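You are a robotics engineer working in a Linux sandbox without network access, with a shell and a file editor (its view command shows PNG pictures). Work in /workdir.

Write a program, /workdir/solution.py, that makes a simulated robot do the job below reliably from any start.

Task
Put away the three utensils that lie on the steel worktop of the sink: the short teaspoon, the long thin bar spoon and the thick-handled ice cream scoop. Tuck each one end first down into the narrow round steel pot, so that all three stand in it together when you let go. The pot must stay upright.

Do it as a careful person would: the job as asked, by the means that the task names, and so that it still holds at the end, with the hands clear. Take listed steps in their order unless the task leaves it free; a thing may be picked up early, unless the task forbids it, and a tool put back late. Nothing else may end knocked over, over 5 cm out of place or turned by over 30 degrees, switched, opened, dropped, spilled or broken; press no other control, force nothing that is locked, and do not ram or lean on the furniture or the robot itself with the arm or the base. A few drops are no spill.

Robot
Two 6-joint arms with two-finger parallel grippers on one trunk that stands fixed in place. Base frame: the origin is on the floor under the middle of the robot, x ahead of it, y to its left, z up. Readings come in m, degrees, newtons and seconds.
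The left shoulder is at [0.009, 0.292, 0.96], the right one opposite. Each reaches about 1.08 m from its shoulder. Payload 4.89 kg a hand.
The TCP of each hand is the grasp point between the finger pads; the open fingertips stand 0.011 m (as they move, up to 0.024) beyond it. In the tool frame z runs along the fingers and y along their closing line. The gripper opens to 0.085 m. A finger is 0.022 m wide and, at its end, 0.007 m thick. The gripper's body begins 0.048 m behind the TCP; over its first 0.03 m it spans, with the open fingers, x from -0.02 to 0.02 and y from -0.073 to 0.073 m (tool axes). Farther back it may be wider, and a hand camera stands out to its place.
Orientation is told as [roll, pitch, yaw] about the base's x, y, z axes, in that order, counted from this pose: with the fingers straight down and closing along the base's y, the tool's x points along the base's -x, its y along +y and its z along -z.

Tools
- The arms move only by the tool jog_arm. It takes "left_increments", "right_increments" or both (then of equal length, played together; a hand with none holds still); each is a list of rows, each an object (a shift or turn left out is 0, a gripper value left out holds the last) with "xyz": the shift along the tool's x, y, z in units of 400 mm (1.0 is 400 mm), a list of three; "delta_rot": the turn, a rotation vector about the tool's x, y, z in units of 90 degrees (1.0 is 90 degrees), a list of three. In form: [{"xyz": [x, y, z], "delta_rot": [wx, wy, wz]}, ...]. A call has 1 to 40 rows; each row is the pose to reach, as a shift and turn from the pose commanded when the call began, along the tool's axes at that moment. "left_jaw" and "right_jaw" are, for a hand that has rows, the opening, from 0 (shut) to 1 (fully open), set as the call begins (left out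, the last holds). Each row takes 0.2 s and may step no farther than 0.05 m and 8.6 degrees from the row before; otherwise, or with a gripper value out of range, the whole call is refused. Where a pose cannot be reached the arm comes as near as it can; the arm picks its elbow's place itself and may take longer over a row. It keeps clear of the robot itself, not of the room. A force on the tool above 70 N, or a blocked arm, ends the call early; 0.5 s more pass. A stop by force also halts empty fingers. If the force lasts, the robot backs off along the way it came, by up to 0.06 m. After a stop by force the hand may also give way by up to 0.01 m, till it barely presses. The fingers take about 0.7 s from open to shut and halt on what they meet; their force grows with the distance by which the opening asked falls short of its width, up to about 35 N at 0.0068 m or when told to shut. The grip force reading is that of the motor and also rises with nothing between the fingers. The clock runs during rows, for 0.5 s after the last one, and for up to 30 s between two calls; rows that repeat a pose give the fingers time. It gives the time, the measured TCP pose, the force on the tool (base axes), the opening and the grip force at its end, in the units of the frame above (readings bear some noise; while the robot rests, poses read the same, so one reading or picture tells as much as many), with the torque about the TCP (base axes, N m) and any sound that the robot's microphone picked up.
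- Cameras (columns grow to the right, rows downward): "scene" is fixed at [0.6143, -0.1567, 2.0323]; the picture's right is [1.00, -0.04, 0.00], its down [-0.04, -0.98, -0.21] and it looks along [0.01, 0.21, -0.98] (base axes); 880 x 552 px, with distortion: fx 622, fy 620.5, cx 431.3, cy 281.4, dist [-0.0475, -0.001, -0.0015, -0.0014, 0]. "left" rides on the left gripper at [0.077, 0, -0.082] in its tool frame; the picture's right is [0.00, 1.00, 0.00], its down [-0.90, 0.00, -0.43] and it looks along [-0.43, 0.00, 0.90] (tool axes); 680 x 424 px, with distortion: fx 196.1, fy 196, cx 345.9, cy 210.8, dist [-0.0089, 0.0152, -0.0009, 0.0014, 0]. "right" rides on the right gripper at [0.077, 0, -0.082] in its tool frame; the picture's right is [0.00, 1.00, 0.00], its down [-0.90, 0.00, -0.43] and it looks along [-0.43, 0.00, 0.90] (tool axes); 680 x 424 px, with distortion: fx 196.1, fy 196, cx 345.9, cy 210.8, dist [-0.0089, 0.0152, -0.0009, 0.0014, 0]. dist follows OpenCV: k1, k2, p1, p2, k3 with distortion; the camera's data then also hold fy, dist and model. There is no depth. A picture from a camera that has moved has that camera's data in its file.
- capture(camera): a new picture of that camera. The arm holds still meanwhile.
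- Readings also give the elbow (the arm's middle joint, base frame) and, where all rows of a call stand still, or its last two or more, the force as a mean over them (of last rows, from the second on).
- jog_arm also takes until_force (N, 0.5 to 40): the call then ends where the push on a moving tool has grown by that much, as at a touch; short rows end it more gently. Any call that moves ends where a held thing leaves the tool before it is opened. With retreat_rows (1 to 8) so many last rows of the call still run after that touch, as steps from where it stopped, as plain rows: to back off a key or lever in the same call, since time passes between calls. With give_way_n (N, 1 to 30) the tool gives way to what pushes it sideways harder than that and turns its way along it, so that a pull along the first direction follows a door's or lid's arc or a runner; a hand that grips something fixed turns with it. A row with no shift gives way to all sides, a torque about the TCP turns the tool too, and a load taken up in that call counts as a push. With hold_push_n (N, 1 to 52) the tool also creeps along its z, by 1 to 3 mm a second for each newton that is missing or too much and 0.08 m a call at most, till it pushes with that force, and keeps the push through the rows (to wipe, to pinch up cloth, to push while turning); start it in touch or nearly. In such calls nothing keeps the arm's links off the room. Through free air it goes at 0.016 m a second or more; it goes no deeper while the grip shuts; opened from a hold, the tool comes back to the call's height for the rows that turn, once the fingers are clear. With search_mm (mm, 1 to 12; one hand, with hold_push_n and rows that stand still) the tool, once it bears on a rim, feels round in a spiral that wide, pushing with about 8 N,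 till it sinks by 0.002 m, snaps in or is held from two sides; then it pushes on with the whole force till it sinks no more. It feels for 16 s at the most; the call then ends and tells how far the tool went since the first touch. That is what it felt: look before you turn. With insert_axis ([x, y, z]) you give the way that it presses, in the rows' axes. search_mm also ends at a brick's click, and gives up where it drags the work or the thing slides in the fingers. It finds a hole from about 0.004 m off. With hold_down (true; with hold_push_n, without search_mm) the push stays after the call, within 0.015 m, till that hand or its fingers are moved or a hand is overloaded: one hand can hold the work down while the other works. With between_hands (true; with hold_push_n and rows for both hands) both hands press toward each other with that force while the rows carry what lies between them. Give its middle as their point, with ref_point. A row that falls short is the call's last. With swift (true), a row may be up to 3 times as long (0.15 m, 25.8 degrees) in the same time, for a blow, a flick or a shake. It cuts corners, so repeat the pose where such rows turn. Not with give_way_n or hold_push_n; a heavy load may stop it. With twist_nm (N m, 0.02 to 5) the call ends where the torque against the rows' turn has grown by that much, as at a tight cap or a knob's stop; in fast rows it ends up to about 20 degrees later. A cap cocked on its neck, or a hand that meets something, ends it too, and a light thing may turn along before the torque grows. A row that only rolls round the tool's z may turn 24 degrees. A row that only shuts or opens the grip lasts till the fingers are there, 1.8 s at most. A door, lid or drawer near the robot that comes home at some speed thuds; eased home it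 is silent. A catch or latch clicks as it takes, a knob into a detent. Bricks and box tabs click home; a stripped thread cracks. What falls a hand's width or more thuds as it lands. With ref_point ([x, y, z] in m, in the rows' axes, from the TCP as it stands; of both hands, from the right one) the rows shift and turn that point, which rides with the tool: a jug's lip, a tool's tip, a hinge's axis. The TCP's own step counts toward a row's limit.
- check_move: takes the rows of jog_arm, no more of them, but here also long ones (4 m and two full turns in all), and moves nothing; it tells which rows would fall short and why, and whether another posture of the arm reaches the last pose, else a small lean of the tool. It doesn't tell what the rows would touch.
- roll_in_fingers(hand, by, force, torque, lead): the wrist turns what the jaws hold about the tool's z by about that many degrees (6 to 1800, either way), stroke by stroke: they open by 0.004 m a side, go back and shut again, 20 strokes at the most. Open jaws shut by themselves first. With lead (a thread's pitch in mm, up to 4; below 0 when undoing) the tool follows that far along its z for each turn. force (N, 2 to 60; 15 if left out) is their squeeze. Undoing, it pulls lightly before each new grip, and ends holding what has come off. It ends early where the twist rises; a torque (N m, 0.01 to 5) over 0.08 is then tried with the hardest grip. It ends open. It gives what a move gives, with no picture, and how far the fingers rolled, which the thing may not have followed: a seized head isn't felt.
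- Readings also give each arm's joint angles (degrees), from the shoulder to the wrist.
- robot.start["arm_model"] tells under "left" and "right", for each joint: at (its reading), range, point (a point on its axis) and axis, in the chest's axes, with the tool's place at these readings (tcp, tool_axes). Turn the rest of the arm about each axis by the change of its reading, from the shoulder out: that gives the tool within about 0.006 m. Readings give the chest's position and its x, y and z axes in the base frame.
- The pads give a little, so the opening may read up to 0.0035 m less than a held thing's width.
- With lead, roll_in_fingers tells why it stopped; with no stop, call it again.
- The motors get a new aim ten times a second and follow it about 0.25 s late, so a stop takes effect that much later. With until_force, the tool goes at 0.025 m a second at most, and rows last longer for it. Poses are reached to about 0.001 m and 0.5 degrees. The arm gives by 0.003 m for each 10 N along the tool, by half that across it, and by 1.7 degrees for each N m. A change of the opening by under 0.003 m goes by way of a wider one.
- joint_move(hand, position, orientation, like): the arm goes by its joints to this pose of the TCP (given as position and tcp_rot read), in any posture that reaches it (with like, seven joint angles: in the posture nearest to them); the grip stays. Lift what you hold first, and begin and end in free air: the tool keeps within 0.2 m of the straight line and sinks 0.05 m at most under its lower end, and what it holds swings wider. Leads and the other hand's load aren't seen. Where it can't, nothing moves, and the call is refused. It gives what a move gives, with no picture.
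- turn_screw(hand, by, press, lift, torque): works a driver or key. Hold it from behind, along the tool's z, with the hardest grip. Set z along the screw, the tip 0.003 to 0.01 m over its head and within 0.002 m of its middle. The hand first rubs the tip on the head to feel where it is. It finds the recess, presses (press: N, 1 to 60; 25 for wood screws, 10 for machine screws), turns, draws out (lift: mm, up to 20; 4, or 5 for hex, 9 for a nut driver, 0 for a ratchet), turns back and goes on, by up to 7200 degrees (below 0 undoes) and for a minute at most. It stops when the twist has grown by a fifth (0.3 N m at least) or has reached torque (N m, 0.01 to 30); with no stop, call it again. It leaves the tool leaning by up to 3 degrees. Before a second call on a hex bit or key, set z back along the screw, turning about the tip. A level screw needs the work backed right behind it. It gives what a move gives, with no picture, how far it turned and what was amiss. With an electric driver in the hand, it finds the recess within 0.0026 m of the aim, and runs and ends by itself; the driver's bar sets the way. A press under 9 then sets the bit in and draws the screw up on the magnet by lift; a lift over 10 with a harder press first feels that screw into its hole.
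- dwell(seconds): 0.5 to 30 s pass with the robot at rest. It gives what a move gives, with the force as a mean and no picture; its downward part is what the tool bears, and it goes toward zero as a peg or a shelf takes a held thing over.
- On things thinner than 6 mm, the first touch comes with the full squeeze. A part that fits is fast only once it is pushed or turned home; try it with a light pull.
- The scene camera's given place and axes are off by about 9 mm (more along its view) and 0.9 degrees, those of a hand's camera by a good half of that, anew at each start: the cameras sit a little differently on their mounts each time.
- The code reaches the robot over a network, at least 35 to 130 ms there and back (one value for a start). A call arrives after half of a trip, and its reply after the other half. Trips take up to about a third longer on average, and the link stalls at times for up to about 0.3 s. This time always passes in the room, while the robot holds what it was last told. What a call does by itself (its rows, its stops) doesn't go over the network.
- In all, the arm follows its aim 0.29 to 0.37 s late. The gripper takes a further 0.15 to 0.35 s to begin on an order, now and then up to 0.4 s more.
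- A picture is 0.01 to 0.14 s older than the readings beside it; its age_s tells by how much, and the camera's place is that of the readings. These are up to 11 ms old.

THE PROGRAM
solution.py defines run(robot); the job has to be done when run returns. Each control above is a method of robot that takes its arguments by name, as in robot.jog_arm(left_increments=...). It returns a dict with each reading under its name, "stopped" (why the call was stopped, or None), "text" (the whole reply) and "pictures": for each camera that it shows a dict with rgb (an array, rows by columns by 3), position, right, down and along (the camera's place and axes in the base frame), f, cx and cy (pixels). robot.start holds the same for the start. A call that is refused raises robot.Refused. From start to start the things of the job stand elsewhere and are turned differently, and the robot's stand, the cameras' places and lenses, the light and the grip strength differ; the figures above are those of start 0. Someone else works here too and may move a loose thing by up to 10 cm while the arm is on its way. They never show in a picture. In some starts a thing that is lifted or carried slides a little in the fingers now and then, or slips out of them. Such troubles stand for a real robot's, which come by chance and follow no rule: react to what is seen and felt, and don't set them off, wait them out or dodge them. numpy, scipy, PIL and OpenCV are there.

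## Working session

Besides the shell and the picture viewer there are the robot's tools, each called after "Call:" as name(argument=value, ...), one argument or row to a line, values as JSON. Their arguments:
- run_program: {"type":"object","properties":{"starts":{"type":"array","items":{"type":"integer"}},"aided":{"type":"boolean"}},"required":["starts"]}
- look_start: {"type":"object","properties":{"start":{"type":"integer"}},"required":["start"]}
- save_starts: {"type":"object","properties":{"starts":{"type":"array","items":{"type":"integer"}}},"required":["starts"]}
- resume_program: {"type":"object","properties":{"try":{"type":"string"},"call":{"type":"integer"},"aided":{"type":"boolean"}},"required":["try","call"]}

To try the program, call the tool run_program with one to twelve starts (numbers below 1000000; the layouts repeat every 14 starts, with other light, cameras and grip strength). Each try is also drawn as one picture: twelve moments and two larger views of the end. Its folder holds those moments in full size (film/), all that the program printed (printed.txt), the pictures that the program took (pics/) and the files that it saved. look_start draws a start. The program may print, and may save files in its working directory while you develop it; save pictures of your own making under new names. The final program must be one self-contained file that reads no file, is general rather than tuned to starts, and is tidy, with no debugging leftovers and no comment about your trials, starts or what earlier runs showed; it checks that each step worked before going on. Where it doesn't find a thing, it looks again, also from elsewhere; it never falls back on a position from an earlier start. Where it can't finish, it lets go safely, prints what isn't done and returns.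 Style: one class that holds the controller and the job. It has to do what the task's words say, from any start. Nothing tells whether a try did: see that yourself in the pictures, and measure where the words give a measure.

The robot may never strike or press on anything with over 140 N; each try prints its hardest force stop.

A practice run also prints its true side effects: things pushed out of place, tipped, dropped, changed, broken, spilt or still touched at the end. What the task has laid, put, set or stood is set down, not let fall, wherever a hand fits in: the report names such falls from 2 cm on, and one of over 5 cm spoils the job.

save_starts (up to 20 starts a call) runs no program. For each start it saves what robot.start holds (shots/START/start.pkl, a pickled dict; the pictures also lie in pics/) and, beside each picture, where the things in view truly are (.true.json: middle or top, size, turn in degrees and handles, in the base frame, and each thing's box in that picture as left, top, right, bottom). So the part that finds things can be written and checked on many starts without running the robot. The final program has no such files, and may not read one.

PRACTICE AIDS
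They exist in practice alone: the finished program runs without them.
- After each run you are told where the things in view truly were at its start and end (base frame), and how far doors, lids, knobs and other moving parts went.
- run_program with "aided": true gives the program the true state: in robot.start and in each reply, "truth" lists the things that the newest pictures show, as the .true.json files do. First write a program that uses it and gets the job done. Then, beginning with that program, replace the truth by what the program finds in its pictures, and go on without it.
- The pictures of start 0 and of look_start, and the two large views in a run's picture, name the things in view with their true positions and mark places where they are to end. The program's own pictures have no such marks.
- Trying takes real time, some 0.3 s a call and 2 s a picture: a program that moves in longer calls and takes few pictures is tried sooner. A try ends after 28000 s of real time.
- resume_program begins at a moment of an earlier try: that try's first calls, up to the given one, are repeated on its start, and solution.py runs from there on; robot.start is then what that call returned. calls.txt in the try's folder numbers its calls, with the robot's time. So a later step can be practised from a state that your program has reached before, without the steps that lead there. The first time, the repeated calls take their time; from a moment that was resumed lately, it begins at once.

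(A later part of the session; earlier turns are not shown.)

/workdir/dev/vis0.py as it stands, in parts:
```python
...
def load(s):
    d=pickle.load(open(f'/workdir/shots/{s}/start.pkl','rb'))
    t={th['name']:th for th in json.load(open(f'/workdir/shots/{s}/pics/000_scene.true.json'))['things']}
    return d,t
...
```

```bash
cd /workdir; (OMP_NUM_THREADS=1 python dev/t8.py s 4 5 6 7 8 9 10 11 12 13 > /tmp/a.txt &  OMP_NUM_THREADS=1 python dev/t8.py t 0 2 4 5 6 8 10 12 13 > /tmp/b.txt; wait); cat /tmp/a.txt; echo; cat /tmp/b.txt
```

```text
start 4 pot [ 0.897 -0.011  0.91 ] bottle [ 1.   -0.08  0.91]
  ice crea right (0.028, 4, False) pick 0.0 put 0.7 lean 25 dir 47 tool az -11 el 18 [ -17.  -10.    9.   19.   -1.   10. 3064.] shift  1.6s
  teaspoon left  (0.046, 28, False) pick 0.0 put 2.0 lean 18 dir -134 tool az 4 el 19 [  27.    1.    6.  -21.   16.   -7. 3126.] shift  2.0s
  bar spoo left  (0.055, 0, True) pick 0.0 put 8.3 lean 14 dir -108 tool az -47 el 7 [  21.   13.   15.   -7.   16.   -6. 2302.] shift  3.4s
start 5 pot [0.792 0.165 0.91 ] bottle [ 0.97 -0.14  0.91]
  ice crea right (0.028, 4, False) pick 0.0 put 0.7 lean 24 dir 54 tool az 9 el 22 [ -16.  -11.    7.   20.   -2.    9. 3414.] shift  2.8s
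  teaspoon left  (0.046, 20, False) pick 0.0 put 2.1 lean 10 dir 87 tool az 28 el 30 [   7.  -26.    8.   -9.   -3.  -18. 3854.] shift  2.8s
  bar spoo left  (0.055, 0, True) pick 0.0 put 16.2 lean 14 dir -61 tool az -47 el 14 [  17.    9.   28.  -11.   17.   10. 2308.] shift  3.3s
start 6 pot [0.873 0.16  0.91 ] bottle [ 1.03 -0.09  0.91]
  ice crea right (0.028, 4, False) pick 0.0 put 0.7 lean 25 dir -16 tool az 59 el 11 [ -20.   -1.   18.  -12.   -5.   -2. 3824.] shift  3.7s
  teaspoon left  (0.046, 12, False) pick 0.0 put 1.7 lean 13 dir -13 tool az -33 el 28 [ -10.   23.   10.   19.   -7.   16. 2595.] shift  2.9s
  bar spoo left  (0.055, 0, True) pick 0.0 put 9.1 lean 18 dir -130 tool az -47 el 2 [  13.   22.   -6.   -1.   -2.    4. 2308.] shift  3.1s
start 7 pot [0.95  0.299 0.91 ] bottle [1.03 0.04 0.91]
  ice crea left  (0.028, 4, False) pick 0.0 put 0.7 lean 25 dir 14 tool az -38 el 20 [ -20.    1.   17.   11.   -1.    5. 2599.] shift  1.3s
  teaspoon left  (0.046, 20, False) pick 0.0 put 1.5 lean 15 dir 3 tool az 41 el 36 [ -18.  -22.    7.  -21.   -5.  -18. 3754.] shift  1.6s
  bar spoo left  (0.055, 0, True) pick 0.0 put 10.3 lean 21 dir 126 tool az 40 el 1 [   1.  -22.  -19.    6.  -13.   -4. 3841.] shift  1.6s
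start 8 pot [0.764 0.268 0.91 ] bottle [1.04 0.   0.91]
  ice crea right (0.028, 20, False) pick 0.0 put 0.6 lean 26 dir -20 tool az 75 el 20 [ -19.    5.   19.   -9.    3.   -3. 4002.] shift  2.5s
  teaspoon left  (0.046, 12, False) pick 0.0 put 2.2 lean 11 dir -31 tool az -20 el 27 [  -7.   26.    8.   17.   -2.   18. 2772.] shift  2.0s
   bar spoon NO PUT (0.0, 'left', (-0.05, 0, False))
start 9 pot [0.816 0.158 0.91 ] bottle [ 1.02 -0.05  0.91]
  ice crea right (0.028, 20, False) pick 0.0 put 0.6 lean 25 dir 38 tool az 34 el 45 [ -14.  -13.   17.   11.   -8.   -8. 3975.] shift  2.7s
  teaspoon left  (0.046, 12, False) pick 0.0 put 1.9 lean 15 dir -98 tool az -31 el 22 [ -19.   20.  -22.   -3.  -13.   12. 2505.] shift  2.3s
  bar spoo right (0.03, 0, True) pick 0.0 put 12.9 lean 20 dir -48 tool az 7 el 12 [ -27.    4.   -5.  -21.   -7.    1. 3208.] shift  3.2s
start 10 pot [0.906 0.069 0.91 ] bottle [ 1.05 -0.17  0.91]
  ice crea left  (0.028, 12, False) pick inf put 0.7 lean 24 dir -51 tool az -4 el 29 [ -18.    8.    6.  -21.    1.   -8. 2917.] shift (0.0, 'right', (-0.03, -28, False)) 1.3s
  teaspoon left  (0.046, 12, False) pick 0.0 put 1.6 lean 13 dir -34 tool az -48 el 29 [  -3.   27.   15.   15.    4.   17. 2191.] shift  1.9s
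  bar spoo right (0.055, 0, True) pick 0.0 put 6.5 lean 24 dir 143 tool az 60 el 3 [  24.    0.   -8.   24.   -3.   13. 4218.] shift  3.2s
start 11 pot [0.921 0.066 0.91 ] bottle [ 0.98 -0.17  0.91]
  ice crea right (0.028, 4, False) pick 0.0 put 0.7 lean 25 dir -35 tool az 22 el 18 [ -19.    5.   12.  -18.    5.   -6. 3414.] shift  2.4s
  teaspoon left  (0.046, 12, False) pick 3.2 put 1.6 lean 13 dir -26 tool az -58 el 27 [  -7.   25.   12.   16.    7.   16. 2053.] shift  1.7s
  bar spoo left  (0.055, 0, True) pick 0.0 put 7.9 lean 20 dir -140 tool az -53 el 1 [  14.   21.  -11.    0.    0.    2. 2214.] shift  3.2s
start 12 pot [0.667 0.118 0.91 ] bottle [ 0.96 -0.22  0.91]
  ice crea right (0.028, 4, False) pick 0.0 put 0.7 lean 24 dir 54 tool az 9 el 22 [ -16.  -11.    7.   20.   -2.    9. 3414.] shift  1.7s
  teaspoon left  (0.046, 28, False) pick 0.0 put 1.9 lean 18 dir -129 tool az 16 el 18 [  26.    4.    7.  -20.   11.  -13. 3352.] shift  2.1s
  bar spoo right (0.055, 0, True) pick 0.0 put 6.4 lean 18 dir -77 tool az -1 el 4 [  18.   14.   25.  -14.   17.   -4. 3098.] shift  3.2s
start 13 pot [0.995 0.19  0.91 ] bottle [ 0.98 -0.17  0.91]
  ice crea left  (0.028, 12, False) pick inf put 0.7 lean 24 dir -51 tool az -9 el 31 [ -18.    8.    6.  -21.    2.   -6. 2835.] shift (0.0, 'left', (-0.03, -28, False)) 0.5s
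  teaspoon left  (0.046, 28, False) pick 0.0 put 1.5 lean 19 dir 105 tool az -36 el 18 [  22.  -16.   13.   14.   16.    7. 2596.] shift  1.7s
  bar spoo left  (0.055, 0, True) pick 0.0 put 3.7 lean 16 dir -106 tool az -44 el 8 [   6.   25.   -2.    0.  -11.   12. 2343.] shift  1.5s

start 0 pot [ 0.846 -0.108  0.91 ] bottle [ 1.05 -0.19  0.91]
  teaspoon left  (0.046, 28, False) pick 0.0 put 0.7 lean 25 dir 39 tool az -51 el 36 [ -26.  -11.    7.   16.   -5.    2. 2581.] shift  2.6s
  ice crea right (0.028, 12, False) pick inf put 2.3 lean 9 dir 16 tool az 50 el 19 [  -1.  -20.   11.  -17.    0.  -12. 3978.] shift (0.0, 'right', (-0.03, 15, True)) 1.8s
  bar spoo left  (0.03, 0, True) pick 0.0 put 5.3 lean 25 dir -136 tool az -63 el 8 [  16.   16.  -13.  -12.   -6.   -4. 1977.] shift  3.3s
start 2 pot [0.841 0.101 0.91 ] bottle [ 0.98 -0.17  0.91]
  teaspoon left  (0.046, 28, False) pick 0.0 put 0.7 lean 25 dir 38 tool az -52 el 36 [ -26.  -11.    8.   16.   -6.    3. 2556.] shift  1.9s
  ice crea right (0.028, 12, False) pick 0.0 put 2.3 lean 10 dir 15 tool az 61 el 19 [  -2.  -21.   12.  -17.   -1.  -12. 4174.] shift  2.9s
  bar spoo left  (0.055, 0, True) pick 0.0 put 5.3 lean 27 dir -132 tool az -47 el 2 [  14.   15.  -17.  -19.   -3.   -4. 2304.] shift  3.3s
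start 4 pot [ 0.897 -0.011  0.91 ] bottle [ 1.   -0.08  0.91]
  teaspoon left  (0.046, 28, False) pick 0.0 put 0.7 lean 25 dir 28 tool az -62 el 36 [ -28.   -6.   11.   14.   -7.    3. 2389.] shift  1.3s
  ice crea right (0.028, 20, False) pick 0.0 put 2.6 lean 12 dir 166 tool az 47 el 15 [   4.  -19.  -13.  -15.   -4.  -11. 4017.] shift  2.2s
  bar spoo left  (0.055, 0, True) pick 0.0 put 6.8 lean 6 dir -102 tool az -66 el 5 [  19.    5.   17.   -4.   13.   -9. 1990.] shift  3.5s
start 5 pot [0.792 0.165 0.91 ] bottle [ 0.97 -0.14  0.91]
  teaspoon left  (0.046, 28, False) pick 0.0 put 0.7 lean 25 dir 42 tool az -49 el 35 [ -26.  -12.    6.   17.  -10.    4. 2612.] shift  2.0s
  ice crea right (0.028, 12, False) pick 0.0 put 2.4 lean 8 dir 16 tool az 61 el 18 [  -1.  -20.   11.  -17.    1.  -11. 4180.] shift  3.6s
  bar spoo left  (0.055, 0, True) pick 0.0 put 5.7 lean 30 dir -154 tool az -114 el 24 [  20.    9.  -26.  -13.   -6.   -1. 1018.] shift  3.3s
start 6 pot [0.873 0.16  0.91 ] bottle [ 1.03 -0.09  0.91]
  teaspoon left  (0.046, 28, False) pick 0.0 put 0.7 lean 25 dir 41 tool az -51 el 35 [ -26.  -12.    7.   16.   -9.    1. 2577.] shift  2.8s
  ice crea right (0.028, 20, False) pick 0.0 put 2.3 lean 10 dir 18 tool az 61 el 27 [   0.  -21.   14.  -16.   -1.  -12. 4148.] shift  4.9s
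  bar spoo left  (0.055, 0, True) pick 0.0 put 4.9 lean 27 dir -125 tool az -46 el 5 [  13.   19.  -13.  -18.   -3.   -5. 2301.] shift  3.2s
start 8 pot [0.764 0.268 0.91 ] bottle [1.04 0.   0.91]
  teaspoon left  (0.046, 28, False) pick 0.0 put 0.7 lean 25 dir -3 tool az -92 el 36 [ -27.    9.   17.    7.   -6.   14. 1857.] shift  2.0s
  ice crea right (0.028, 12, False) pick 0.0 put 2.2 lean 12 dir -28 tool az 42 el 16 [ -14.  -15.    1.  -23.   -9.   -9. 3567.] shift  3.0s
  bar spoo left  (0.055, 0, True) pick 0.0 put 5.0 lean 27 dir 177 tool az -110 el 9 [  23.   -3.  -23.    0.   -8.    0. 1139.] shift  3.2s
start 10 pot [0.906 0.069 0.91 ] bottle [ 1.05 -0.17  0.91]
  teaspoon left  (0.046, 12, False) pick 0.0 put 0.8 lean 24 dir 24 tool az -32 el 31 [ -28.   -1.    9.   16.   -4.    8. 2625.] shift  1.9s
  ice crea right (0.028, 12, False) pick inf put 1.6 lean 15 dir -3 tool az 53 el 21 [ -11.  -18.   12.  -19.   -3.  -11. 3981.] shift (0.0, 'right', (-0.03, -28, False)) 1.5s
  bar spoo left  (0.055, 0, True) pick 0.0 put 4.2 lean 28 dir -126 tool az -43 el 3 [  10.   21.  -17.  -17.   -1.   -4. 2364.] shift  3.4s
start 12 pot [0.667 0.118 0.91 ] bottle [ 0.96 -0.22  0.91]
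  teaspoon left  (0.046, 28, False) pick 0.0 put 0.7 lean 25 dir 41 tool az -51 el 35 [ -26.  -12.    7.   16.   -9.    1. 2577.] shift  1.4s
  ice crea right (0.028, 12, False) pick 0.0 put 2.4 lean 11 dir 18 tool az 64 el 20 [  -2.  -21.   13.  -16.    1.  -11. 4209.] shift  2.6s
  bar spoo left  (0.055, 0, True) pick 0.0 put 5.4 lean 29 dir -150 tool az -121 el 26 [ 19.  11. -23. -13.  -7.  -3. 920.] shift  3.5s
start 13 pot [0.995 0.19  0.91 ] bottle [ 0.98 -0.17  0.91]
  teaspoon left  (0.046, 28, False) pick 0.0 put 0.7 lean 25 dir 43 tool az -50 el 35 [ -25.  -13.    7.   17.  -10.    0. 2595.] shift  1.3s
  ice crea left  (0.028, 12, False) pick inf put 3.0 lean 4 dir 87 tool az 32 el 14 [   2.  -20.    2.  -15.    0.  -12. 3711.] shift (0.0, 'left', (-0.03, -28, False)) 0.8s
   bar spoon NO PUT (0.0, 'left', (-0.05, 0, False))
```

```bash
cd /workdir; grep -E "^(empty|lifted|closed)" runs/003_start5/printed.txt; python - <<'E'
import json
for t in json.load(open('/workdir/shots/0/pics/000_scene.true.json'))['things']: print(t)
print({k:v for k,v in json.load(open('/workdir/shots/0/pics/000_scene.true.json')).items() if k!='things'})
E
```

```text
empty t 52.4 [0.6181, 0.3307, 0.9361] [0.2, -0.1, -23.3] F [-0.2, 0.0, -0.6] T [-0.02, 0.0, -0.04] gap 0.0253 0.1
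closed t 53.7 [0.6182, 0.3309, 0.9369] [0.2, -0.1, -23.3] F [0.1, -0.3, 2.5] T [-0.02, -0.02, 0.04] gap 0.0 33.0
lifted t 58.4 [0.6182, 0.3307, 0.946] [0.2, -0.1, -23.3] F [-1.1, -0.5, -1.0] T [0.0, 0.01, 0.05] gap 0.0 33.8
empty t 95.4 [0.6601, 0.0797, 0.9358] [-0.2, 0.1, -94.1] F [0.6, 0.5, 0.1] T [-0.02, 0.0, 0.01] gap 0.0248 0.1
closed t 96.8 [0.6601, 0.0797, 0.9358] [-0.2, 0.1, -94.1] F [0.3, 0.2, 0.3] T [0.04, 0.03, -0.01] gap 0.0039 39.4
lifted t 102.7 [0.6595, 0.0797, 1.0842] [-0.2, 0.2, -94.1] F [-0.1, 0.2, 0.2] T [0.0, 0.01, -0.01] gap 0.0039 39.1
empty t 131.9 [0.7289, -0.185, 0.9354] [0.8, -0.5, -91.7] F [-0.3, -0.3, -0.5] T [-0.01, 0.01, 0.0] gap 0.0453 0.1
closed t 133.9 [0.7289, -0.185, 0.9355] [0.8, -0.5, -91.7] F [0.3, 0.3, 0.1] T [-0.04, -0.02, -0.01] gap 0.0183 42.6
lifted t 138.4 [0.7292, -0.185, 0.9372] [0.9, -0.6, -91.7] F [0.0, 0.1, -0.8] T [-0.04, -0.01, -0.02] gap 0.0183 42.9
{'name': 'ice cream scoop', 'centre': [0.874, -0.265, 0.923], 'size': [0.19, 0.048, 0.026], 'yaw': -179.0, 'tilt': 0, 'foot_top_z': [0.91, 0.936], 'handles': [[0.917, -0.264, 0.923]], 'box': [537, 471, 647, 500]}
{'name': 'steel spoon pot', 'centre': [0.846, -0.108, 0.96], 'size': [0.072, 0.072, 0.1], 'yaw': -103.0, 'tilt': 0, 'foot_top_z': [0.91, 1.01], 'box': [547, 367, 602, 412]}
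{'name': 'teaspoon', 'centre': [0.753, 0.303, 0.917], 'size': [0.14, 0.029, 0.014], 'yaw': 127.0, 'tilt': 0, 'foot_top_z': [0.91, 0.924], 'handles': [[0.765, 0.287, 0.917]], 'box': [477, 147, 526, 204]}
{'name': 'bar spoon', 'centre': [0.738, -0.04, 0.914], 'size': [0.29, 0.024, 0.007], 'yaw': 104.0, 'tilt': 0, 'foot_top_z': [0.91, 0.917], 'handles': [[0.749, -0.082, 0.913]], 'box': [477, 280, 533, 435]}
{'time_s': 0.0}
```

```bash
cd /workdir; cut -c1-330 runs/003_start5/printed.txt | tail -32; cut -c1-200 runs/003_start5/calls.txt | tail -32
```

```text
swing left [ -5.   9.   0.  93. 102.  90. -28.] 0.256
empty t 52.4 [0.6181, 0.3307, 0.9361] [0.2, -0.1, -23.3] F [-0.2, 0.0, -0.6] T [-0.02, 0.0, -0.04] gap 0.0253 0.1
closed t 53.7 [0.6182, 0.3309, 0.9369] [0.2, -0.1, -23.3] F [0.1, -0.3, 2.5] T [-0.02, -0.02, 0.04] gap 0.0 33.0
STOP stopped in row 3 (left hand): the held thing left the tool; the commanded pose is now the measured one
lifted t 58.4 [0.6182, 0.3307, 0.946] [0.2, -0.1, -23.3] F [-1.1, -0.5, -1.0] T [0.0, 0.01, 0.05] gap 0.0 33.8
{'name': 'teaspoon', 'centre': [0.669, 0.307, 0.917], 'size': [0.14, 0.029, 0.014], 'yaw': -23.0, 'tilt': 5, 'foot_top_z': [0.909, 0.925], 'handles': [[0.651, 0.315, 0.917]]}
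swing left [32. 16. -0. 70. 86. 90. 32.] 0.148
swing right [ -16.    2.   -0.  101.   73.   30. -123.] 0.294
obs t 67.6 [0.5596, -0.1021, 1.1507] [-0.3, -64.3, 90.5] F [-0.6, 0.6, -0.6] T [-0.01, -0.01, -0.01] gap 0.0849 0.1
{'name': 'teaspoon', 'centre': [0.669, 0.307, 0.917], 'size': [0.14, 0.029, 0.014], 'yaw': -23.0, 'tilt': 5, 'foot_top_z': [0.909, 0.925], 'handles': [[0.651, 0.315, 0.917]]}
swing left [ -5.   8.   0.  90.  98.  90. -28.] 0.237
swing left [ 22.  29.  -0.  67. 110.  95.  17.] 0.134
swing left [ 18.  26.  -0.  70.  96.  90. -76.] 0.149
empty t 95.4 [0.6601, 0.0797, 0.9358] [-0.2, 0.1, -94.1] F [0.6, 0.5, 0.1] T [-0.02, 0.0, 0.01] gap 0.0248 0.1
closed t 96.8 [0.6601, 0.0797, 0.9358] [-0.2, 0.1, -94.1] F [0.3, 0.2, 0.3] T [0.04, 0.03, -0.01] gap 0.0039 39.4
lifted t 102.7 [0.6595, 0.0797, 1.0842] [-0.2, 0.2, -94.1] F [-0.1, 0.2, 0.2] T [0.0, 0.01, -0.01] gap 0.0039 39.1
{'name': 'bar spoon', 'centre': [0.656, 0.039, 1.062], 'size': [0.29, 0.024, 0.007], 'yaw': 86.0, 'tilt': 0, 'foot_top_z': [1.059, 1.066], 'handles': [[0.653, -0.004, 1.062]]}
swing left [32. 18. -0. 68. 86. 90. 32.] 0.139
swing right [ -16.    2.   -0.  101.   73.   30. -123.] 0.294
obs t 109.2 [0.5612, -0.1035, 1.1499] [0.7, -64.6, 89.5] F [0.1, 0.5, 0.3] T [0.0, 0.02, 0.03] gap 0.0849 0.0
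{'name': 'bar spoon', 'centre': [0.56, -0.021, 1.128], 'size': [0.29, 0.024, 0.007], 'yaw': 180.0, 'tilt': 0, 'foot_top_z': [1.124, 1.132], 'handles': [[0.603, -0.021, 1.128]]}
swing left [ 18.  26.  -0.  66.  92.  90. -76.] 0.133
swing left [ 34.  67.  -0.   0.  67.  90. -57.] -0.045
empty t 131.9 [0.7289, -0.185, 0.9354] [0.8, -0.5, -91.7] F [-0.3, -0.3, -0.5] T [-0.01, 0.01, 0.0] gap 0.0453 0.1
closed t 133.9 [0.7289, -0.185, 0.9355] [0.8, -0.5, -91.7] F [0.3, 0.3, 0.1] T [-0.04, -0.02, -0.01] gap 0.0183 42.6
lifted t 138.4 [0.7292, -0.185, 0.9372] [0.9, -0.6, -91.7] F [0.0, 0.1, -0.8] T [-0.04, -0.01, -0.02] gap 0.0183 42.9
{'name': 'ice cream scoop', 'centre': [0.73, -0.155, 0.924], 'size': [0.19, 0.048, 0.026], 'yaw': -92.0, 'tilt': 1, 'foot_top_z': [0.911, 0.938], 'handles': [[0.732, -0.113, 0.924]]}
swing left [28. 26. -0. 57. 83. 90. 28.] 0.097
swing right [ -16.    2.   -0.  101.   73.   30. -123.] 0.294
obs t 144.9 [0.5602, -0.1021, 1.1498] [-0.3, -64.3, 90.2] F [0.1, -0.1, 0.4] T [-0.01, -0.01, -0.01] gap 0.0849 0.1
{'name': 'ice cream scoop', 'centre': [0.56, -0.02, 1.137], 'size': [0.19, 0.048, 0.026], 'yaw': 0.0, 'tilt': 0, 'foot_top_z': [1.124, 1.151], 'handles': [[0.517, -0.019, 1.137]]}
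swing left [ 34.  65.  -0.   0.  65.  90. -57.] -0.057
63 106.7 s jog_arm
64 108.0 s jog_arm
65 109.2 s jog_arm
66 109.3 s capture
67 111.0 s jog_arm
68 114.9 s jog_arm
69 116.3 s jog_arm
70 117.6 s jog_arm
71 118.9 s jog_arm
72 120.3 s jog_arm
73 122.0 s jog_arm
74 124.2 s jog_arm
75 125.3 s jog_arm
76 125.3 s capture
77 128.2 s jog_arm
78 128.3 s capture
79 131.9 s dwell
80 133.9 s jog_arm
81 134.0 s capture
82 134.8 s jog_arm
83 138.4 s dwell
84 138.5 s capture
85 142.4 s jog_arm
86 143.7 s jog_arm
87 144.9 s jog_arm
88 145.0 s capture
89 146.9 s jog_arm
90 149.7 s jog_arm
91 151.4 s jog_arm
92 153.9 s jog_arm
93 155.5 s jog_arm
94 156.3 s jog_arm
```

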